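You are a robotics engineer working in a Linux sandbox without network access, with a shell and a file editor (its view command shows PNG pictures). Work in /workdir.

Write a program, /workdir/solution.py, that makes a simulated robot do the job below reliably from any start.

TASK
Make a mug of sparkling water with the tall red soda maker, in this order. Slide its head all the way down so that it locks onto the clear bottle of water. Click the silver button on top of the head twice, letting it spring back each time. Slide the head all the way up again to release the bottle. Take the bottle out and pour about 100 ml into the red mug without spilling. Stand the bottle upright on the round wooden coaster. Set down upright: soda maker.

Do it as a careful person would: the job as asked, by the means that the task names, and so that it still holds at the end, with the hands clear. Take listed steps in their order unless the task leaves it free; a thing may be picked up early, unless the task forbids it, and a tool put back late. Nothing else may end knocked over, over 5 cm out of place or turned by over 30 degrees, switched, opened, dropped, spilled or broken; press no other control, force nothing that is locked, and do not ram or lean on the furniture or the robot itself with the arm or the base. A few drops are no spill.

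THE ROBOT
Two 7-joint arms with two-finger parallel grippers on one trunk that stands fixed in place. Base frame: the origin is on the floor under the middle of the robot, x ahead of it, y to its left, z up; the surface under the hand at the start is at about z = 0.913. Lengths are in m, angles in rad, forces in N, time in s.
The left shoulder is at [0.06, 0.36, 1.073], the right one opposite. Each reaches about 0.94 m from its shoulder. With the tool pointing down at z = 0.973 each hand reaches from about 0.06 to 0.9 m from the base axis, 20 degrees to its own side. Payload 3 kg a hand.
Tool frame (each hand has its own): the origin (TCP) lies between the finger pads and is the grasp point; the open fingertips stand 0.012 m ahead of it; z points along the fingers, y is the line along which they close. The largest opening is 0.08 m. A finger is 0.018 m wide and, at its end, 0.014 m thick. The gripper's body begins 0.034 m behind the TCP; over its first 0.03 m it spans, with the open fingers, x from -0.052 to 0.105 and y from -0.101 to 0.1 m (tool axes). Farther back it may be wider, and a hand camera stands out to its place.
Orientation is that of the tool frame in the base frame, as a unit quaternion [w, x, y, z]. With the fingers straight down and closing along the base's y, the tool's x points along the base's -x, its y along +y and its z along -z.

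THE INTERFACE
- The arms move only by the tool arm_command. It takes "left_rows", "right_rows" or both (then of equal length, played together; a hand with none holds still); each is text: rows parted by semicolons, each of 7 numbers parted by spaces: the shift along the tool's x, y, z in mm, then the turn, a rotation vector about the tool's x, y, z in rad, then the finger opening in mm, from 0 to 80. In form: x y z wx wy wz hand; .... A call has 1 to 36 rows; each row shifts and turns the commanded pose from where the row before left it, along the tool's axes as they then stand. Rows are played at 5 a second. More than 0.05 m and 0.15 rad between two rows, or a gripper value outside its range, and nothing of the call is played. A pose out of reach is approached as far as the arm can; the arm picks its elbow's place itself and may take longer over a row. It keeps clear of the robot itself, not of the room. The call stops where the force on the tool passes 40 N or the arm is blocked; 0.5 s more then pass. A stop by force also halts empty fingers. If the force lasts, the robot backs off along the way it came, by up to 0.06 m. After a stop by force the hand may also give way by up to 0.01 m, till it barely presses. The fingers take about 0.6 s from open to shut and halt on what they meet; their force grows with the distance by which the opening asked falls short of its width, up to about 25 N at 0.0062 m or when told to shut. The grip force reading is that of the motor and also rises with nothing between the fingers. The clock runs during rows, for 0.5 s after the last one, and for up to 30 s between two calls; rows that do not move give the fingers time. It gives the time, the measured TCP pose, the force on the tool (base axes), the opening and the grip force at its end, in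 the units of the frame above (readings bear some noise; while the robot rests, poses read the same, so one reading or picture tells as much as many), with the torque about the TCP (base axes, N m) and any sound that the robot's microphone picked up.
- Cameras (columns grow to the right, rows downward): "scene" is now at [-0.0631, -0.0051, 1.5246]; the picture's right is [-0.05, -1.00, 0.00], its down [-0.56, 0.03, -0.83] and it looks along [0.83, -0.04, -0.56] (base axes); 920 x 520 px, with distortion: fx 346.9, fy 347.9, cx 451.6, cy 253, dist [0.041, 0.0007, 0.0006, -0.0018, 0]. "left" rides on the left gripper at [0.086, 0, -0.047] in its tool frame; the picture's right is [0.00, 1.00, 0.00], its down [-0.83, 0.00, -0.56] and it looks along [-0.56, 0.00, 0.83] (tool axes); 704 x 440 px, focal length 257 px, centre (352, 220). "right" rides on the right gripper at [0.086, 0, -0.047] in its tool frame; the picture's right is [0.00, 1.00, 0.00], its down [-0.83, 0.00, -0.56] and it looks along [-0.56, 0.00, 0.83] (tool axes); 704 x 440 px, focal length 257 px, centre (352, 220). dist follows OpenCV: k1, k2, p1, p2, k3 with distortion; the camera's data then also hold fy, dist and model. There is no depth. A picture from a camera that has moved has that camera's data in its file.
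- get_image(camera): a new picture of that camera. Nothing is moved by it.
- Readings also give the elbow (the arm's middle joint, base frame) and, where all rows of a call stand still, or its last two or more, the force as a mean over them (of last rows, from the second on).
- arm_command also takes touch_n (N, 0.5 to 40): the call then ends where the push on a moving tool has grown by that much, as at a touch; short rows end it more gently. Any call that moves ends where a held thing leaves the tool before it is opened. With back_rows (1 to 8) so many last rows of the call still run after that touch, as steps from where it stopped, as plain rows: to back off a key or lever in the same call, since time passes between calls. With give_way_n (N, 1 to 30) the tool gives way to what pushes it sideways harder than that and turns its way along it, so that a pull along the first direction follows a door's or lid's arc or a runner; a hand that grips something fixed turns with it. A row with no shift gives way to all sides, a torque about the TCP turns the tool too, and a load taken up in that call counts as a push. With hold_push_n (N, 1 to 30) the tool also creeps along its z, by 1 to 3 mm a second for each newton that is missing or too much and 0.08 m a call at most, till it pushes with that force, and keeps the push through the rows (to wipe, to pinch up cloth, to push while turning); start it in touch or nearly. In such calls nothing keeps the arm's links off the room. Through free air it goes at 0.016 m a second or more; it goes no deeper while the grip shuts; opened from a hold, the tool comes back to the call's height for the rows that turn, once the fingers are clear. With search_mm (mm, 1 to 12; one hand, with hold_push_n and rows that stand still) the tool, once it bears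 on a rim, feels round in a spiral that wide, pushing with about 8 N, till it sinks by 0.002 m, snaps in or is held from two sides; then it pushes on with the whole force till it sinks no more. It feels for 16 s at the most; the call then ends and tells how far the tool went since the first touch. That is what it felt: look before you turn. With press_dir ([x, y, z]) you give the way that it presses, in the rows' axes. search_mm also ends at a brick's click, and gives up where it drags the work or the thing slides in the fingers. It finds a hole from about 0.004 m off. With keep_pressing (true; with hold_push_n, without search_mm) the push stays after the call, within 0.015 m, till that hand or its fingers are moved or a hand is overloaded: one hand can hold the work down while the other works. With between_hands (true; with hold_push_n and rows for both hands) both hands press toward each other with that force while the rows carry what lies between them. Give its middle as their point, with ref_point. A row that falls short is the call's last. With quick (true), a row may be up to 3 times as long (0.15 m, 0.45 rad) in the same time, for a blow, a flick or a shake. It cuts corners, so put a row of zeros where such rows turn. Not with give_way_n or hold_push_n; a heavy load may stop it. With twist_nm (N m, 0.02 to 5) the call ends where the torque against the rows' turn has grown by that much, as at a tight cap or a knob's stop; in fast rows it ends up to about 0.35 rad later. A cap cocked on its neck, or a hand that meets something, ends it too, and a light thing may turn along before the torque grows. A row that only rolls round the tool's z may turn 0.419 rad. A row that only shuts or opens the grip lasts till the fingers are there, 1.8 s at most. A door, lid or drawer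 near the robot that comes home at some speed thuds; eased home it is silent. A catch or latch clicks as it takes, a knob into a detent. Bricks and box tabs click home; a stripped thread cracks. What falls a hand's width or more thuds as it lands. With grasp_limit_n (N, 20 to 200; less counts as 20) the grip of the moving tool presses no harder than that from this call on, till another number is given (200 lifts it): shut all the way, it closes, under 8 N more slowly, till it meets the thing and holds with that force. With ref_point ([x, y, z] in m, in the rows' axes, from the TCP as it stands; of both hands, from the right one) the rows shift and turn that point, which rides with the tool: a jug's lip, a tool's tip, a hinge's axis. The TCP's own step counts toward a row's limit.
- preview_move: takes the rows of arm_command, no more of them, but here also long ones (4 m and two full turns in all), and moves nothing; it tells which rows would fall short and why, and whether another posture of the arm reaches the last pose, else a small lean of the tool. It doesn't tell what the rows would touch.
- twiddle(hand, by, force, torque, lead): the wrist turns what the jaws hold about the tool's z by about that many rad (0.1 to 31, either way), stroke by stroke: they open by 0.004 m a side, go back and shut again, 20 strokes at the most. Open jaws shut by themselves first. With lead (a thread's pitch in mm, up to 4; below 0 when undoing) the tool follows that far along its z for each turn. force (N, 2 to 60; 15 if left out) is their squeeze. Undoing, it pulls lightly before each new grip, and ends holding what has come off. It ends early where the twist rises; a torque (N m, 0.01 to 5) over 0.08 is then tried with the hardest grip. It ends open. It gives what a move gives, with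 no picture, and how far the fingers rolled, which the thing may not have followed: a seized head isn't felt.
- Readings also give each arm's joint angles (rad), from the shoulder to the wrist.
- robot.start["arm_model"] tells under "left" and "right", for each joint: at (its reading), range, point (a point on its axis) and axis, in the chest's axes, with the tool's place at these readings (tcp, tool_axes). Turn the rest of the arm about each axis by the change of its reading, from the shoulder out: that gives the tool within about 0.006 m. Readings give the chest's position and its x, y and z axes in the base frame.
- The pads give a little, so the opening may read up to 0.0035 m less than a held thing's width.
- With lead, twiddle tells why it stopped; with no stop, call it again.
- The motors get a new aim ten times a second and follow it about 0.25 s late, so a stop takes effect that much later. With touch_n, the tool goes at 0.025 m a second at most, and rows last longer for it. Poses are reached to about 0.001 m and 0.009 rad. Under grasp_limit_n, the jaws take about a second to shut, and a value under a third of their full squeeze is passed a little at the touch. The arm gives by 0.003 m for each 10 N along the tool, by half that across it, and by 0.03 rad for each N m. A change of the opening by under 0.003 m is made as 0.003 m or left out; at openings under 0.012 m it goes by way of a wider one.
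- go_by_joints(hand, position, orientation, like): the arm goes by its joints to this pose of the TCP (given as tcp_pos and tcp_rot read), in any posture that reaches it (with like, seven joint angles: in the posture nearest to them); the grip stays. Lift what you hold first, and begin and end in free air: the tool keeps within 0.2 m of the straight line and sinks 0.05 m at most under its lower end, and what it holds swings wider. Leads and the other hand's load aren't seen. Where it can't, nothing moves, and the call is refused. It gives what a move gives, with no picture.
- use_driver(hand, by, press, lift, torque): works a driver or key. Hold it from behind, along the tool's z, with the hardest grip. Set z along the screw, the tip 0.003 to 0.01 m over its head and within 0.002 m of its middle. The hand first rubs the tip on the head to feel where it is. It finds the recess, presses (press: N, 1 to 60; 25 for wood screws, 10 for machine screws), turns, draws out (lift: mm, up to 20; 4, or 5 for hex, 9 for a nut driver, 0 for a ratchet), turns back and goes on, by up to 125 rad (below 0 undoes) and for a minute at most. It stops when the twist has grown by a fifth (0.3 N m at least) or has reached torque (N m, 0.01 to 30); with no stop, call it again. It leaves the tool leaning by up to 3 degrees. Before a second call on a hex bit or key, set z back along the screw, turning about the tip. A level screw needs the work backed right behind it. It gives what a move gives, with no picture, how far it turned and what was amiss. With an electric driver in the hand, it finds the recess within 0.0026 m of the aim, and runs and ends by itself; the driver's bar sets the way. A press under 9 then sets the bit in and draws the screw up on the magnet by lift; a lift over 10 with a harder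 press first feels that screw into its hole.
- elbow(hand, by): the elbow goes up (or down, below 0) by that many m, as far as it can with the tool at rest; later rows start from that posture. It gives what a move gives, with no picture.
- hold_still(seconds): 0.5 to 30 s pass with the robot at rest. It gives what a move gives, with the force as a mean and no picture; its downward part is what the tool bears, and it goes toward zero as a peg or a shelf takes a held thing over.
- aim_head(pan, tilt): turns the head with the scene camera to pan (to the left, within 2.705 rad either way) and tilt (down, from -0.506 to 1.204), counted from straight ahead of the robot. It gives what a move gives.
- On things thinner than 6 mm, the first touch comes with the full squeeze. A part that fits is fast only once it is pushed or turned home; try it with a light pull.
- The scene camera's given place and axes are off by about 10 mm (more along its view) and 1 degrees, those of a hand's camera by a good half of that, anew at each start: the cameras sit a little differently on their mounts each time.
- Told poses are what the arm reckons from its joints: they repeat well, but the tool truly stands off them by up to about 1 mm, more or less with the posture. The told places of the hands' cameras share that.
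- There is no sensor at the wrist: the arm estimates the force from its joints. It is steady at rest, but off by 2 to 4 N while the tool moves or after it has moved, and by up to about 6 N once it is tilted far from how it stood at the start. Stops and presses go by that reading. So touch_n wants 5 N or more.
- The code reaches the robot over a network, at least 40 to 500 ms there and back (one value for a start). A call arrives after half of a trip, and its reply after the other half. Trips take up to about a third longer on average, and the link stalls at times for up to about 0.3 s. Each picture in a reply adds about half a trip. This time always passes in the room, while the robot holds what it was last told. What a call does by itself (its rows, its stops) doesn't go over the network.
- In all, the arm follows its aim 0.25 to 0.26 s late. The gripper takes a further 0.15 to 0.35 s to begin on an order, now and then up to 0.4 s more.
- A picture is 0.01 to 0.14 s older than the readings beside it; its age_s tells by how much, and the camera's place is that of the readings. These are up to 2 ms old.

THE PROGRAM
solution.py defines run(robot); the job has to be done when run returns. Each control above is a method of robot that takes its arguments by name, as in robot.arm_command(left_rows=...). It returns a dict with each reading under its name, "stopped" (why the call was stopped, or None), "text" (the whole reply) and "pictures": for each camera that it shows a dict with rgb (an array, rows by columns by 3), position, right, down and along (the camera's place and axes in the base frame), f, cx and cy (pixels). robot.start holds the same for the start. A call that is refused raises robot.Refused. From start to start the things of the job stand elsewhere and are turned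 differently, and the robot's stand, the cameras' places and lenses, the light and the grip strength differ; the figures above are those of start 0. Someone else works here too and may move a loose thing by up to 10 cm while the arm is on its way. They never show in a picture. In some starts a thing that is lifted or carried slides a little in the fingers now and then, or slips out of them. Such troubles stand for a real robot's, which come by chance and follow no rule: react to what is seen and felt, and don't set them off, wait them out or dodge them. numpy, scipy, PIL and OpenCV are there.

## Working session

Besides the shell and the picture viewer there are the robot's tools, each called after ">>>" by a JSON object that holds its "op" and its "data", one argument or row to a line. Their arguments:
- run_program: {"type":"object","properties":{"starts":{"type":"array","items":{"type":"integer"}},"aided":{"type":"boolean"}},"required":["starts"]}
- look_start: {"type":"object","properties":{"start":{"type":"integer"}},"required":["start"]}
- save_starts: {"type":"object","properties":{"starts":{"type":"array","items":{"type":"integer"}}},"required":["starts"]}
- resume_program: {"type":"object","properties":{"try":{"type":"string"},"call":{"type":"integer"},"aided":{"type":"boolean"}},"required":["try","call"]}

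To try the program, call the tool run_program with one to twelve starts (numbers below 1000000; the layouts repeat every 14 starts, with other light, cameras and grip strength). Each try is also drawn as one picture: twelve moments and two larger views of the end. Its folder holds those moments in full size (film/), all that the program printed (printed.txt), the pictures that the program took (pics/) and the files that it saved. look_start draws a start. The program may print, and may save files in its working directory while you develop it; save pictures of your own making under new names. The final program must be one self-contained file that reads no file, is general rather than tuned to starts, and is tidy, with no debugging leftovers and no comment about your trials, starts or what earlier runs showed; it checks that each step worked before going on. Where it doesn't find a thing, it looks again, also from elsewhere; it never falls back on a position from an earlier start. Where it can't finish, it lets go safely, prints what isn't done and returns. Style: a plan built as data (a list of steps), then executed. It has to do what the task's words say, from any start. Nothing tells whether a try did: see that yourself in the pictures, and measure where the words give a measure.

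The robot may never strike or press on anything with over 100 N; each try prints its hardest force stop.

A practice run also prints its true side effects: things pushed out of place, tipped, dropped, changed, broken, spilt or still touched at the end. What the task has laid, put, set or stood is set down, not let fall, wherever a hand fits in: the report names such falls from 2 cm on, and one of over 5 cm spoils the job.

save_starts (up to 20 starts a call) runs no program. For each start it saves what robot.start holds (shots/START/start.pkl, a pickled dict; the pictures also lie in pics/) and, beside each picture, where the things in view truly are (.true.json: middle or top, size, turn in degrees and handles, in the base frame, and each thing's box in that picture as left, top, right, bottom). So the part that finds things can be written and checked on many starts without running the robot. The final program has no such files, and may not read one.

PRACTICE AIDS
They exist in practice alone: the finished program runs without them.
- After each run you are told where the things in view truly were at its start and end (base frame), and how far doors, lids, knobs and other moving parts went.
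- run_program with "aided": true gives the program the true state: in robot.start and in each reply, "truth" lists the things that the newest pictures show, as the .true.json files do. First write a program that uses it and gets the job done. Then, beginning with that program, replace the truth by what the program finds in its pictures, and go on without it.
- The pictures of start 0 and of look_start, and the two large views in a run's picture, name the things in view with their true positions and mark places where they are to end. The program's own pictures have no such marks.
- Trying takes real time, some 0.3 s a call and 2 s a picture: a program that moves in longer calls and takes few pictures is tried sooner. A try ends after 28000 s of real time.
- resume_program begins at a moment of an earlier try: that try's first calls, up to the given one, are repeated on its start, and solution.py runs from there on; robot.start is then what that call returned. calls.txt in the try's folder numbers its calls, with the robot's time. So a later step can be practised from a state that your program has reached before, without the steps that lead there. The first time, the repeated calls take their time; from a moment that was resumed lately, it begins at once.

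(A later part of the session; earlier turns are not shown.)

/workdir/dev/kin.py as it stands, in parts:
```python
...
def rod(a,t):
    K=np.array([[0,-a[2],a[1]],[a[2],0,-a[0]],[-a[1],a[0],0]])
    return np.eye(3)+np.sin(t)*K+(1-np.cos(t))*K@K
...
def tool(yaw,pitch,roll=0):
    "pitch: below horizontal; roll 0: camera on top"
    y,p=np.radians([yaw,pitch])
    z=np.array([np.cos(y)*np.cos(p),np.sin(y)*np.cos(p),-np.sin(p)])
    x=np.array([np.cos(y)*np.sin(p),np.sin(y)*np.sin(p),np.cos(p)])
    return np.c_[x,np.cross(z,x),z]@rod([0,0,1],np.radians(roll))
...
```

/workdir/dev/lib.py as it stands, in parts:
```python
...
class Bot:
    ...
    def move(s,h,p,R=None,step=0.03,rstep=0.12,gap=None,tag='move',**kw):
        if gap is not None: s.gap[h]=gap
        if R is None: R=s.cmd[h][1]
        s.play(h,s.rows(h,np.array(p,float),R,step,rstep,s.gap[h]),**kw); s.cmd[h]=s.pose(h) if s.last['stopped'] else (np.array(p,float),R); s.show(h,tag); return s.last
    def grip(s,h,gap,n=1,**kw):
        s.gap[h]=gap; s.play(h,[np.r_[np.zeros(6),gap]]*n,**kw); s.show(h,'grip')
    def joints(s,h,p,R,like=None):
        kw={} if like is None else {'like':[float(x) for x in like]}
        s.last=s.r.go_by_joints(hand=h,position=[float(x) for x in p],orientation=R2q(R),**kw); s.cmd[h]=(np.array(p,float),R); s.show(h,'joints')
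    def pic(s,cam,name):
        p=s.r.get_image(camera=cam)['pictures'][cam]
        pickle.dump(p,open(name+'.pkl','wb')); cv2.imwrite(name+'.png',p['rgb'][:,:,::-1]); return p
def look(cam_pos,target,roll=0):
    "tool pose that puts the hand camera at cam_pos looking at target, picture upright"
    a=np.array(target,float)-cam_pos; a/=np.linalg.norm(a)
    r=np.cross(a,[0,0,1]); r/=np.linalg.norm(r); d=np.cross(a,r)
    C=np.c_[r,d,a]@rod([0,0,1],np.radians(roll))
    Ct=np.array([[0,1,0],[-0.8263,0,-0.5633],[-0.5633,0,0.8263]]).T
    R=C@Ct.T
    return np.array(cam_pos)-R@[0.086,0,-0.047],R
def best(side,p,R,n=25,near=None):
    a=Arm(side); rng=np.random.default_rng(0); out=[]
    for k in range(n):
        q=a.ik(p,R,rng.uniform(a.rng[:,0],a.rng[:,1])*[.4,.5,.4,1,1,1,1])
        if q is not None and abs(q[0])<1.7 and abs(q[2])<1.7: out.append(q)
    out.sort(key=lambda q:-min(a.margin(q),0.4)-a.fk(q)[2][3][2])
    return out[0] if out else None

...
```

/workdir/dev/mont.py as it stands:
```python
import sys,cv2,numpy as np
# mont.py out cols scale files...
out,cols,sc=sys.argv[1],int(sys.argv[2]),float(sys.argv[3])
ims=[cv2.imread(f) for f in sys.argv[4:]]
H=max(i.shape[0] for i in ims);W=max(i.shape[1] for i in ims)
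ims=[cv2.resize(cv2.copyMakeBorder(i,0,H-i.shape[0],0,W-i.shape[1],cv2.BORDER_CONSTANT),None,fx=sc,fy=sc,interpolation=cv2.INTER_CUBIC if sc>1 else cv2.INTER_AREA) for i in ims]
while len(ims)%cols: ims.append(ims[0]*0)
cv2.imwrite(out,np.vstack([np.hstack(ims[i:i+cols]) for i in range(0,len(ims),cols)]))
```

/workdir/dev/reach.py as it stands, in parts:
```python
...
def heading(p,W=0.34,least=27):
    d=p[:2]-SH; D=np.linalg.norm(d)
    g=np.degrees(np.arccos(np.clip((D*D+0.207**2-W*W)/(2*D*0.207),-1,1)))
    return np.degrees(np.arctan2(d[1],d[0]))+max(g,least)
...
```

View /workdir/dev/m1.png

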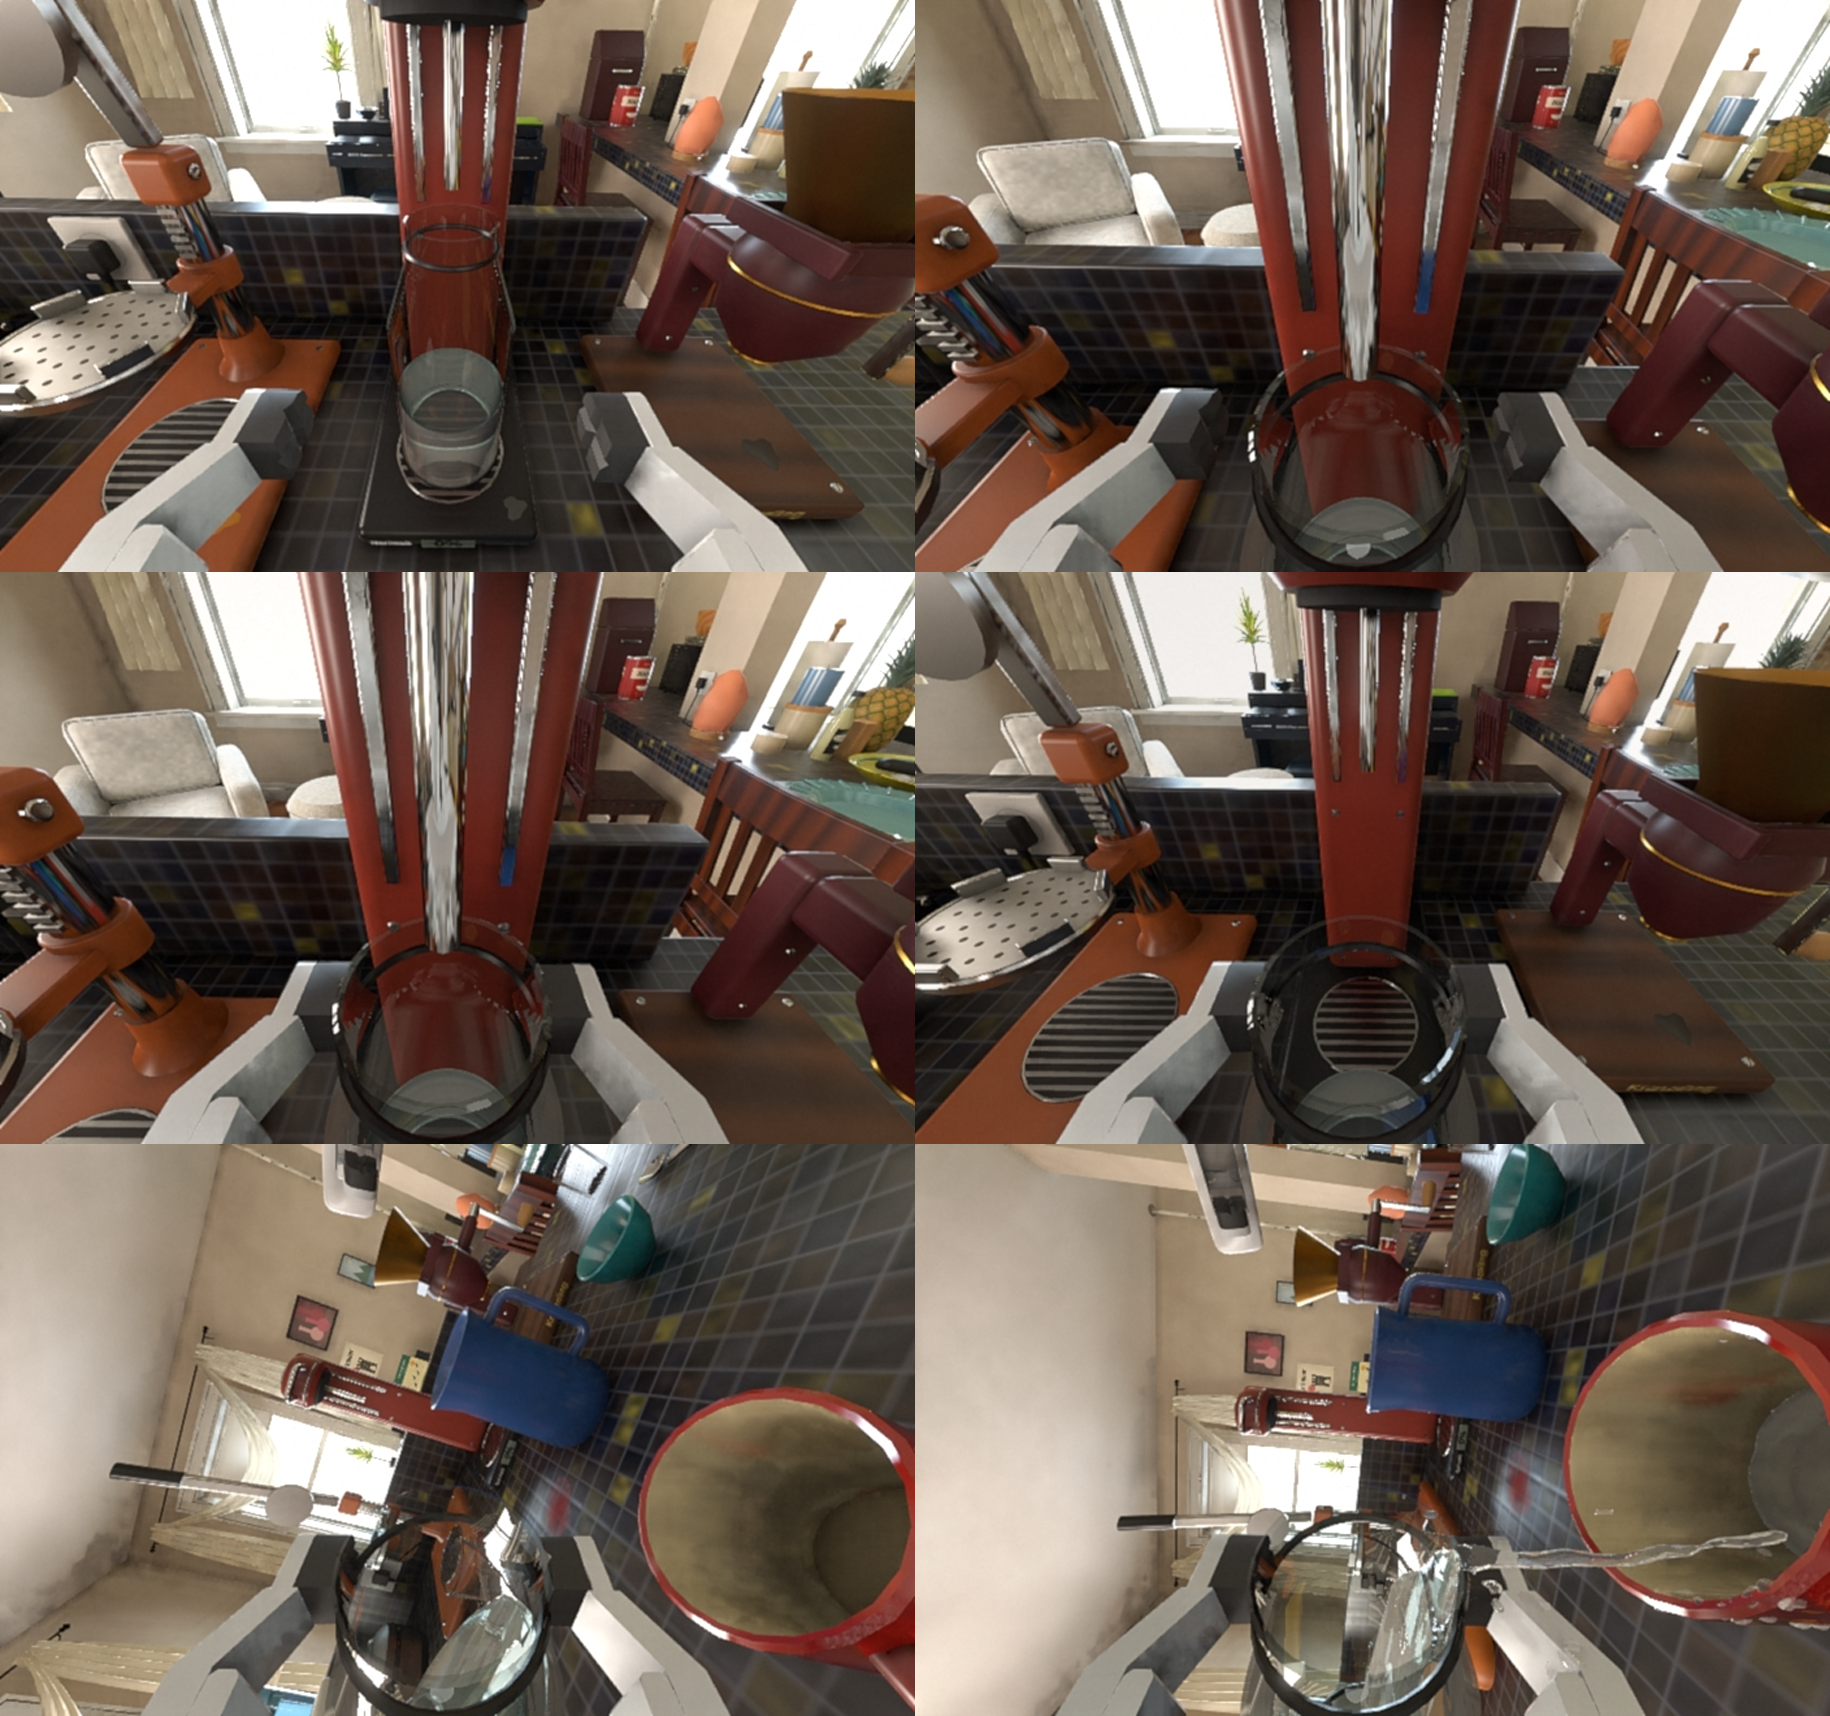

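View /workdir/dev/m2.png

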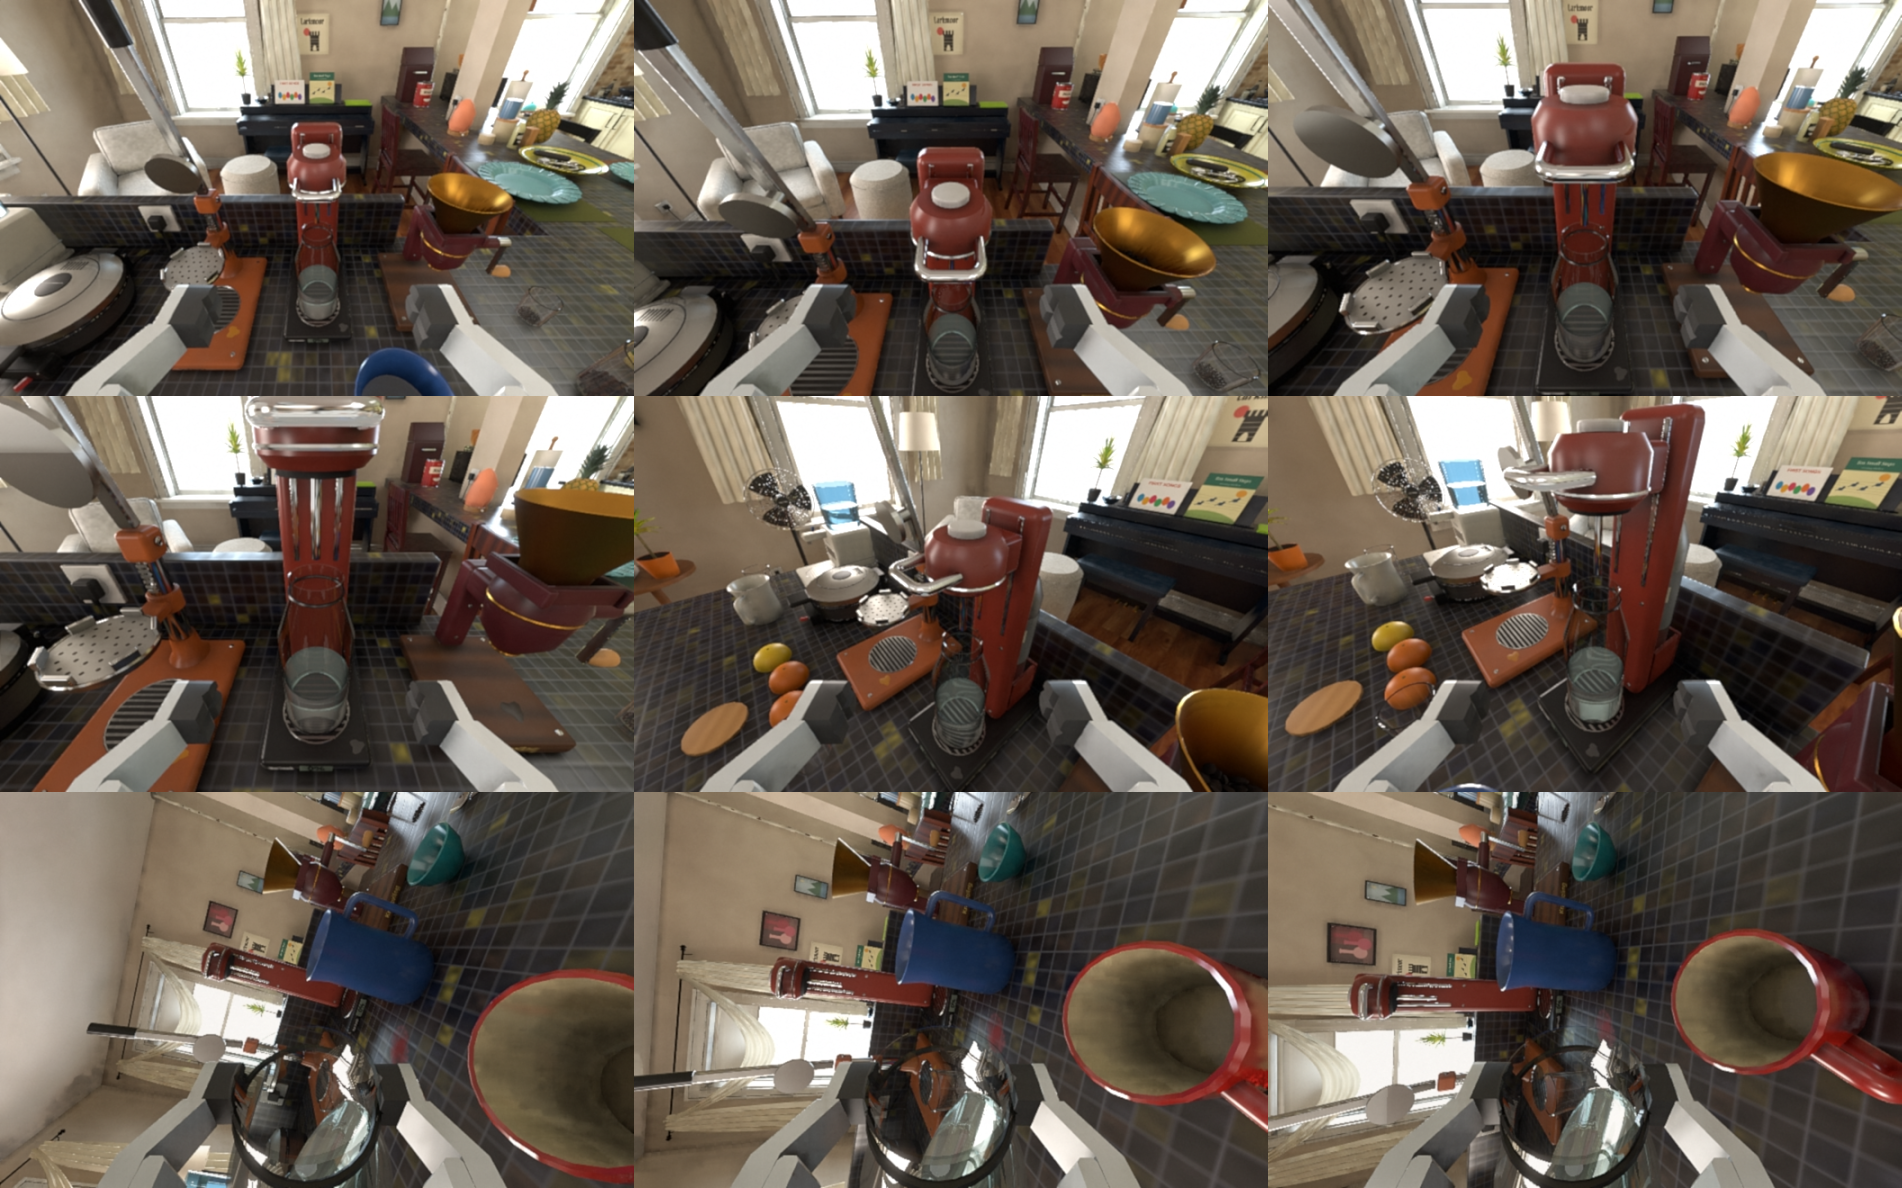

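```bash
cd /workdir; for s in 0 2 3 6 12 1; do echo == $s; cut -c1-170 runs/009_start$s/printed.txt | head -24; done
```

```text
== 0
cgrip 11.7 [-99.  -0.   3.] 0 0.0511 24.6 []
clift 13.1 [-99.  -1.   3.] 0 0.0511 24.7 []
cout 15.8 [-100.    0.    3.] 0 0.0504 23.6 []
cup 17.7 [-100.   -0.    3.] 0 0.0506 23.4 []
cmug 20.6 [-101.   -0.    3.] 0 0.0495 25.2 []
c45 23.7 [-105.    0.    3.] 45 0.0495 24.9 []
c70 26.6 [-109.    8.    7.] 65 0.0501 25.0 []
chold 35.5 [-109.    8.    8.] 65 0.0501 25.0 []
c45 37.8 [-108.    7.    8.] 41 0.0501 25.2 []
c0 40.9 [-108.    7.    8.] 5 0.0501 25.1 []
ccoa 44.0 [-109.    7.    8.] 5 0.0499 25.0 []
clow 45.7 [-108.    7.    8.] 5 0.0499 24.7 []
cdown 47.6 [-107.    3.    6.] 4 0.0497 25.2 []
== 2
cgrip 10.5 [-99.  -0.   3.] 0 0.0517 38.0 []
clift 11.6 [-99.  -0.   2.] 0 0.0517 38.2 []
cout 14.1 [-100.   -1.    3.] 0 0.0513 37.1 []
cup 15.8 [-101.    0.    3.] 0 0.0513 37.6 []
cmug 19.3 [-101.   -1.    2.] 0 0.0513 37.2 []
c45 22.0 [-101.    0.    2.] 45 0.0513 37.0 []
c70 24.7 [-101.    0.    2.] 70 0.0513 36.9 []
chold 33.5 [-101.    1.    3.] 70 0.0513 36.8 []
c45 35.8 [-101.   -0.    3.] 45 0.0513 37.4 []
c0 38.5 [-101.    0.    3.] 1 0.0513 37.1 []
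ccoa 42.6 [-105.    1.    3.] 0 0.0513 36.9 []
clow 44.1 [-105.    0.    4.] 0 0.0513 37.3 []
cdown 45.8 [-105.    1.    3.] 0 0.0513 37.0 []
== 3
cgrip 11.1 [-99.  -1.   3.] 0 0.0506 34.4 []
clift 12.3 [-99.  -0.   3.] 0 0.0506 33.8 []
cout 14.8 [-99.  -1.   2.] 0 0.0506 33.8 []
cup 16.6 [-99.  -1.   3.] 0 0.0506 34.0 []
cmug 19.9 [-99.  -1.   2.] 0 0.0506 33.8 []
c45 22.8 [-99.   1.   2.] 45 0.0506 34.1 []
c70 25.6 [-98.   3.  27.] 65 0.0499 32.2 []
chold 34.4 [-98.   3.  27.] 65 0.0499 32.5 []
c45 36.4 [-97.   2.  27.] 43 0.0499 32.7 []
c0 39.2 [-99.   0.  20.] 11 0.0496 31.3 []
ccoa 41.6 [-99.  -0.  19.] 10 0.0496 31.1 []
clow 43.2 [-99.  -1.  19.] 10 0.0496 30.9 []
cdown 45.0 [-99.  -0.  18.] 10 0.0494 30.9 []
== 6
cgrip 9.6 [-99.  -1.   3.] 0 0.0512 41.7 []
clift 10.7 [-105.   -0.    1.] 0 0.0506 39.2 []
cout 13.8 [-105.   -2.    3.] 1 0.0506 41.9 []
cup 16.2 [-105.   -0.    0.] 0 0.05 39.7 []
cmug 18.6 [-105.   -1.    0.] 0 0.05 39.5 []
c45 21.1 [-105.   -0.   -0.] 45 0.0502 39.8 []
c70 23.7 [-105.   -0.    1.] 70 0.0502 40.1 []
chold 32.2 [-105.    0.    0.] 70 0.0503 40.8 []
c45 34.1 [-105.   -0.    0.] 46 0.0503 40.1 []
c0 36.9 [-105.   -1.   -0.] 0 0.0503 40.7 []
ccoa 40.4 [-105.   -0.    1.] 0 0.0504 41.7 []
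clow 41.7 [-105.   -0.    1.] 0 0.0504 40.9 []
cdown 43.3 [-105.   -1.    1.] 0 0.0504 40.9 []
== 12
cgrip 10.5 [-99.  -0.   3.] 0 0.051 28.1 []
clift 11.6 [-99.  -1.   3.] 0 0.051 28.1 []
cout 14.2 [-99.  -0.   3.] 0 0.051 28.0 []
cup 15.9 [-99.   0.   3.] 0 0.051 27.8 []
cmug 19.4 [-100.   -0.    3.] 0 0.0503 27.6 []
c45 22.1 [-101.   -1.    3.] 45 0.0503 28.3 []
c70 24.9 [-101.    0.    3.] 69 0.0503 27.4 []
chold 33.8 [-101.    0.    2.] 70 0.0502 27.8 []
c45 35.8 [-100.    0.    3.] 45 0.0502 28.0 []
c0 38.5 [-100.    0.    3.] 0 0.0502 27.8 []
ccoa 40.8 [-104.    0.    3.] 0 0.0495 28.4 []
clow 42.5 [-103.   -0.    3.] 0 0.0495 28.0 []
cdown 44.2 [-103.    0.    3.] 0 0.0495 27.8 []
== 1
cgrip 9.7 [-99.   0.   3.] 0 0.0513 25.3 []
clift 10.7 [-98.   0.   3.] 0 0.0513 25.1 []
cout 13.0 [-99.   1.   3.] 0 0.0513 24.5 []
cup 14.6 [-98.   1.   3.] 0 0.0513 24.8 []
cmug 17.4 [-99.   1.   3.] 0 0.0513 24.9 []
c45 20.0 [-99.  -0.   3.] 44 0.0509 24.4 []
c70 22.6 [-99.  -0.   2.] 69 0.0513 25.1 []
chold 31.1 [-99.  -0.   3.] 69 0.0513 25.0 []
c45 32.9 [-99.   1.   4.] 45 0.0513 24.4 []
c0 35.6 [-99.   1.   4.] 0 0.0513 25.4 []
ccoa 38.8 [-100.    1.    3.] 0 0.0513 25.2 []
clow 40.3 [-100.    0.    3.] 0 0.0513 25.2 []
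cdown 41.9 [-100.    1.    3.] 0 0.0513 24.5 []
```

```bash
cd /workdir; cat runs/007_start7/solution.py; cat runs/007_start7/calls.txt | head -20 | cut -c1-150; python dev/mont.py dev/m1.png 3 0.9 runs/007_start7/p70.png runs/007_start7/p84.png runs/007_start7/q85.png runs/007_start7/e0.png runs/007_start7/e1.png runs/007_start7/s70.png
```

```text
import sys; sys.path.insert(0,'/workdir/dev')
from lib import *
def run(robot):
    b=Bot(robot)
    T={t['name']:t for t in robot.start['truth']}
    c=np.array(T['soda maker bottle']['centre']); c[2]=0
    m=np.array(T['mug']['centre']); m[2]=0
    p,R=look(m+[0.12,-0.15,1.28],m+[0,0,1.0]); b.joints('right',p,R,best('right',p,R)); b.pic('right','e0')
    h='left'
    b.joints(h,c+[-0.2,0,1.33],tool(0,0),like=[0.7,0.3,-0.3,1.8,-2.4,0.6,-0.4])
    b.move(h,c+[-0.12,0,1.141],tool(0,0)); b.pic('left','l0')
    b.move(h,c+[-0.03,0,1.141]);
    b.move(h,c+[0.0,0,1.141],step=0.004,touch_n=6)
    b.grip(h,0)
    b.move(h,c+[0.0,0,1.147],step=0.003)
    b.move(h,c+[-0.13,0,1.147],step=0.01)
    b.move(h,c+[-0.15,0.02,1.24],step=0.02)
    yaw=-25
    R0=tool(yaw,0); f=R0[:,2]; r=R0[:,1]
    def pose(tilt,back,z):
        R=tool(yaw,0,tilt)
        lip=m-f*0.012-r*back+[0,0,z]
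        return lip-R@[0.012,0.023,0],R
    b.move(h,*pose(0,0.12,1.25),step=0.02)
    b.move(h,*pose(45,0.05,1.18),step=0.02,rstep=0.06)
    b.move(h,*pose(70,0.015,1.08),step=0.01,rstep=0.04); tr(b,'right'); b.pic('right','p70'); b.pic('left','l70'); b.pic('scene','s70')
    for t in [76,79,81,82,83,84,85,86]:
        b.move(h,*pose(t,0.015,1.07),step=0.005,rstep=0.01); b.pic('right','q%d'%t); b.pic('left','l%d'%t)
        b.last=robot.hold_still(seconds=2); b.show(h,'hold'); tr(b,'right'); b.pic('right','p%d'%t)
    b.move(h,*pose(70,0.015,1.08),step=0.01,rstep=0.08)
    b.move(h,*pose(45,0.05,1.18),step=0.02,rstep=0.06)
    b.move(h,*pose(0,0.12,1.25),step=0.02,rstep=0.06); tr(b,'right'); b.pic('right','e1'); print(robot.get_image(camera='right')['truth'])
1 3.5 s go_by_joints
2 3.7 s get_image
3 7.3 s go_by_joints
4 9.3 s arm_command
5 9.4 s get_image
6 10.9 s arm_command
7 13.2 s arm_command
8 15.2 s arm_command
9 17.3 s arm_command
10 20.7 s arm_command
11 22.4 s arm_command
12 26.2 s arm_command
13 29.7 s arm_command
14 32.5 s arm_command
15 32.7 s get_image
16 32.9 s get_image
17 33.2 s get_image
18 33.4 s get_image
19 36.4 s arm_command
20 36.5 s get_image
```

View /workdir/dev/m1.png

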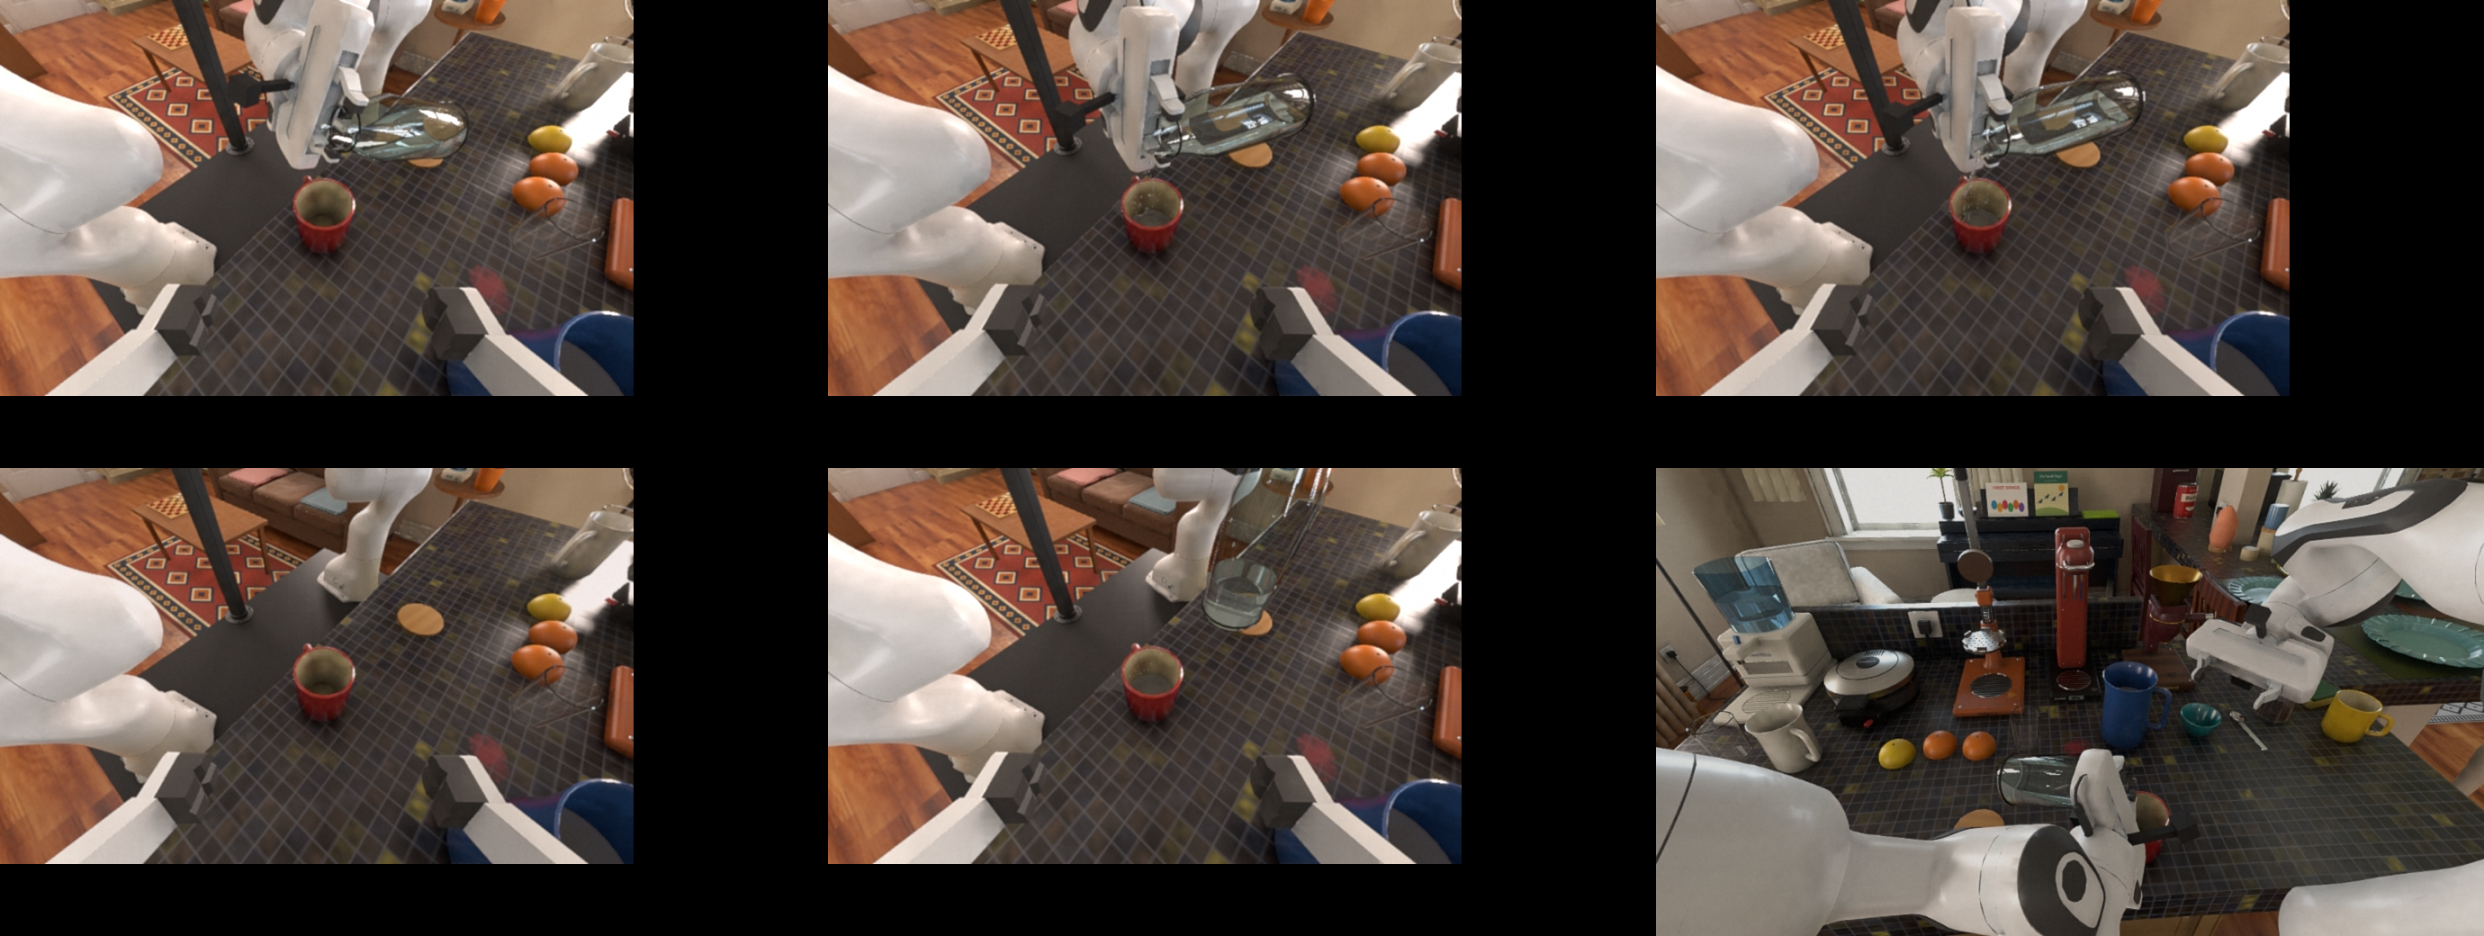

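```bash
cd /workdir; cat > solution.py <<'EOF'
import sys; sys.path.insert(0,'/workdir/dev')
from lib import *
from reach import heading
def run(robot):
    b=Bot(robot); h='left'; b.show=lambda *a:None
    def get(n):
        l=[t for t in b.last['truth'] if t['name']==n]
        return min(l,key=lambda t:t['centre'][0]) if l else None
    c=np.array(get('soda maker bottle')['centre']); c[2]=0
    m=np.array(get('mug')['centre']); m[2]=0
    print(get('mug'))
    g=-18
    b.joints(h,c+[-0.2,0,1.33],tool(g+10,0),like=[0.7,0.3,-0.3,1.8,-2.4,0.6,-0.4])
    R=tool(g,0); f=R[:,2]; up=np.array([0,0,1.])
    b.move(h,c-0.12*f+up*1.141,R); b.pic('left','l0')
    b.move(h,c-0.03*f+up*1.141); b.move(h,c-0.004*f+up*1.141,step=0.006)
    b.grip(h,0); print(b.last['left_finger_gap'],b.last['left_gripper_force'],b.last['left_joint angles'],get('soda maker bottle'))
    b.move(h,c-0.004*f+up*1.146,step=0.003); b.pic('left','l1')
    b.move(h,c+[-0.13,0,1.147],step=0.015)
    b.move(h,c+[-0.34,0.02,1.16],step=0.02)
    y=heading(m,0.38,35); R0=tool(y,0)
    b.move(h,m-R0[:,1]*0.12+up*1.25,R0,step=0.025)
    p,R=look(m+R0[:,1]*0.17+R0[:,2]*0.05+up*1.13,m+up*1.03); b.joints('right',p,R,best('right',p,R)); b.pic('right','r0')
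    print(b.last['left_finger_gap'],get('soda maker bottle'))
EOF
```

```text
(no output)
```

>>> {"op": "run_program", "data": {
  "starts": [1],
  "aided": true
}}

```text
start 1: the program crashed; ended at 19 s after 12 calls; force stops 0; side effects: soda bottle is still touched; picture: runs/010_start1/film.png
truly, at the start (base frame, m): soda maker head middle [0.786, -0.07, 1.266], slid to 0.0 (shut 0.0, open 0.083); soda maker button middle [0.78, -0.07, 1.297], slid to -0.0 (shut 0.0, open 0.004); soda maker bottle middle [0.78, -0.07, 1.043], turned -90.0 degrees; mug middle [0.295, -0.211, 0.961], turned -58.0 degrees; coaster middle [0.412, 0.222, 0.916], turned 157.0 degrees
truly, at the end (base frame, m): soda maker head middle [0.786, -0.07, 1.266], slid to 0.0001 (shut 0.0, open 0.083); soda maker button middle [0.78, -0.07, 1.297], slid to -0.0 (shut 0.0, open 0.004); soda maker bottle middle [0.363, -0.113, 1.152], turned -105.0 degrees; mug middle [0.295, -0.211, 0.961], turned -58.0 degrees; coaster middle [0.412, 0.222, 0.916], turned 157.0 degrees; water pitcher middle [0.564, -0.187, 0.998], turned -110.0 degrees; press glass middle [0.56, 0.06, 0.956], turned -90.0 degrees; grounds cup middle [0.57, -0.35, 0.938], turned -90.0 degrees
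truly, parts that move: soda maker head slides from 0 (shut) to 83 (open) mm: 0 at the start, 0 to 0.1 on the way, 0.1 at the end; soda maker button slides from 0 (shut) to 4 (open) mm: -0 at the start, -0 to -0 on the way, -0 at the end; citrus press lever turns from -75 (shut) to 0 (open) degrees: -75 at the start, -75 to -75 on the way, -75 at the end; coffee mill crank turns from 0 (shut) to 360 (open) degrees: -0 at the start, -0 to -0 on the way, -0 at the end
{'name': 'mug', 'centre': [0.295, -0.211, 0.961], 'size': [0.117, 0.084, 0.095], 'yaw': -58.0, 'tilt': 0, 'foot_top_z': [0.913, 1.008]}
0.0494 25.2 [0.456, 0.564, 0.12, 1.426, -2.611, 0.492, -0.546] {'name': 'soda maker bottle', 'centre': [0.78, -0.07, 1.043], 'size': [0.084, 0.08, 0.22], 'yaw': -90.0, 'tilt': 0, 'foot_top_z': [0.933, 1.153]}
Traceback (most recent call last):
  File "solution.py", line 23, in run
    p,R=look(m+R0[:,1]*0.17+R0[:,2]*0.05+up*1.13,m+up*1.03); b.joints('right',p,R,best('right',p,R)); b.pic('right','r0')
                                                             ~~~~~~~~^^^^^^^^^^^^^^^^^^^^^^^^^^^^^^^
  File "/workdir/dev/lib.py", line 39, in joints
    s.last=s.r.go_by_joints(hand=h,position=[float(x) for x in p],orientation=R2q(R),**kw); s.cmd[h]=(np.array(p,float),R); s.show(h,'joints')
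           ~~~~~~~~~~~~~~~~^^^^^^^^^^^^^^^^^^^^^^^^^^^^^^^^^^^^^^^^^^^^^^^^^^^^^^^^^^^^^^^
Refused: it found no way there; nothing moved
```

```bash
cd /workdir; cat runs/010_start1/calls.txt; cat > solution.py <<'EOF'
import sys; sys.path.insert(0,'/workdir/dev')
from lib import *
from reach import heading
AL,FWD,BACK,Z=15,0.005,0.008,1.062
def run(robot):
    b=Bot(robot); h='left'; b.show=lambda *a:None; b.gap[h]=0
    def get(n):
        l=[t for t in b.last['truth'] if t['name']==n]
        return min(l,key=lambda t:t['centre'][0]) if l else None
    m=np.array([0.295,-0.211,0]); up=np.array([0,0,1.])
    y=heading(m,0.38,35); R0=tool(y,0); f=R0[:,2]; r=R0[:,1]
    def pose(t,back,z,al):
        T=rod(f,np.radians(t)); R=T@rod(up,np.radians(-al))@R0
        return m+FWD*f-back*r+z*up-T@(0.012*up+0.025*r)-0.004*R[:,2],R
    def note(tag):
        l=b.last; p,R=b.pose(h); t=get('soda maker bottle')
        print(tag,l['t'],t and np.round(R.T@(np.array(t['centre'])-p)*1000),t and t['tilt'],l[h+'_finger_gap'],l[h+'_force'],l[h+'_ft_torque'],l['stopped'])
    b.move(h,*pose(45,0.04,1.17,AL),step=0.02,rstep=0.08); note(45)
    b.move(h,*pose(72,BACK,Z,AL),step=0.015,rstep=0.06); note(72); b.pic('left','l72')
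    for t in [76,78,80,81,82,83,84,85,86,87]:
        b.move(h,*pose(t,BACK,Z,AL),step=0.005,rstep=0.02)
        b.last=robot.hold_still(seconds=2); note(t); b.pic('left','l%d'%t)
    b.move(h,*pose(72,BACK,Z,AL),step=0.015,rstep=0.1); b.last=robot.hold_still(seconds=2); b.pic('left','lend'); note('e')
    b.move(h,*pose(45,0.04,1.17,AL),step=0.02,rstep=0.08)
    b.move(h,*pose(0,0.10,1.25,0),step=0.02,rstep=0.08); note(0)
EOF
```

```text
1 3.4 s go_by_joints
2 5.5 s arm_command
3 5.6 s get_image
4 6.8 s arm_command
5 8.3 s arm_command
6 10.0 s arm_command
7 11.0 s arm_command
8 11.0 s get_image
9 13.4 s arm_command
10 16.2 s arm_command
11 17.9 s arm_command
```

>>> {"op": "resume_program", "data": {
  "try": "010_start1",
  "call": 11,
  "aided": true
}}

```text
start 1: the program ran to its end; ended at 67 s after 38 calls; force stops 0; side effects: soda bottle is still touched; picture: runs/011_start1/film.png
truly, at the start (base frame, m): soda maker head middle [0.786, -0.07, 1.266], slid to 0.0 (shut 0.0, open 0.083); soda maker button middle [0.78, -0.07, 1.297], slid to -0.0 (shut 0.0, open 0.004); soda maker bottle middle [0.78, -0.07, 1.043], turned -90.0 degrees; mug middle [0.295, -0.211, 0.961], turned -58.0 degrees; coaster middle [0.412, 0.222, 0.916], turned 157.0 degrees
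truly, at the end (base frame, m): soda maker head middle [0.786, -0.07, 1.266], slid to 0.0001 (shut 0.0, open 0.083); soda maker button middle [0.78, -0.07, 1.297], slid to -0.0 (shut 0.0, open 0.004); soda maker bottle middle [0.366, -0.11, 1.14], turned -105.0 degrees; mug middle [0.295, -0.211, 0.961], turned -58.0 degrees; coaster middle [0.412, 0.222, 0.916], turned 157.0 degrees; water pitcher middle [0.564, -0.187, 0.998], turned -110.0 degrees; press glass middle [0.56, 0.06, 0.956], turned -90.0 degrees; grounds cup middle [0.57, -0.35, 0.938], turned -90.0 degrees
truly, parts that move: soda maker head slides from 0 (shut) to 83 (open) mm: 0 at the start, 0 to 0.1 on the way, 0.1 at the end; soda maker button slides from 0 (shut) to 4 (open) mm: -0 at the start, -0 to -0 on the way, -0 at the end; citrus press lever turns from -75 (shut) to 0 (open) degrees: -75 at the start, -75 to -75 on the way, -75 at the end; coffee mill crank turns from 0 (shut) to 360 (open) degrees: -0 at the start, -0 to -0 on the way, -0 at the end
45 20.7 [-98.   1.   4.] 44 0.0494 [0.8, -2.2, -2.8] [0.07, 0.4, 0.23] None
72 22.9 [-98.  -0.   4.] 72 0.0494 [1.3, -2.7, -3.9] [-0.14, 0.4, -0.01] None
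76 26.9 [-99.   0.   4.] 76 0.0494 [1.3, -2.3, -3.6] [-0.03, 0.49, 0.02] None
78 30.5 [-99.   0.   4.] 78 0.0494 [0.2, -1.2, -4.1] [-0.06, 0.44, -0.26] None
80 34.1 [-99.  -0.   4.] 80 0.0494 [0.3, -0.8, -4.6] [-0.14, 0.5, -0.24] None
81 37.5 [-99.   0.   4.] 81 0.0494 [1.6, -1.6, -4.7] [-0.05, 0.37, -0.19] None
82 40.9 [-99.  -1.   4.] 82 0.0494 [-0.2, -1.2, -4.8] [0.08, 0.39, -0.07] None
83 44.3 [-99.  -0.   5.] 83 0.0494 [0.3, -2.1, -3.7] [0.13, 0.52, 0.13] None
84 47.7 [-99.  -1.   4.] 84 0.0494 [0.6, -3.0, -3.8] [0.05, 0.39, 0.16] None
85 51.2 [-99.  -0.   4.] 85 0.0494 [0.4, -2.2, -2.8] [0.02, 0.43, 0.05] None
86 54.6 [-99.  -0.   4.] 86 0.0494 [0.7, -3.1, -2.9] [0.06, 0.35, 0.13] None
87 58.0 [-98.   0.   4.] 87 0.0494 [0.9, -2.9, -2.5] [0.05, 0.45, 0.11] None
e 62.0 [-99.  -0.   5.] 72 0.0494 [0.9, -1.7, -3.1] [0.13, 0.43, -0.25] None
0 66.8 [-98.   1.   4.] 0 0.0494 [1.5, -4.4, -2.1] [0.47, -0.01, 0.17] None
```

```bash
cd /workdir; cat > dev/crop.py <<'EOF'
import sys,cv2,numpy as np
# crop.py out cols scale x0 y0 x1 y1 gamma files...
out,cols,sc=sys.argv[1],int(sys.argv[2]),float(sys.argv[3]); x0,y0,x1,y1=map(int,sys.argv[4:8]); g=float(sys.argv[8])
ims=[]
for f in sys.argv[9:]:
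    i=cv2.imread(f)[y0:y1,x0:x1]; i=(255*(i/255)**g).astype(np.uint8)
    i=cv2.resize(i,None,fx=sc,fy=sc,interpolation=cv2.INTER_CUBIC if sc>1 else cv2.INTER_AREA)
    cv2.putText(i,'/'.join(f.split('/')[-2:])[:-4],(3,12),0,0.4,(0,255,255)); ims.append(i)
while len(ims)%cols: ims.append(ims[0]*0)
cv2.imwrite(out,np.vstack([np.hstack(ims[i:i+cols]) for i in range(0,len(ims),cols)]))
EOF
python dev/crop.py dev/m1.png 3 1.2 240 130 704 440 0.8 $(for t in 72 80 81 82 83 84 85 87 end; do echo runs/011_start1/l$t.png; done)
```

```text
(no output)
```

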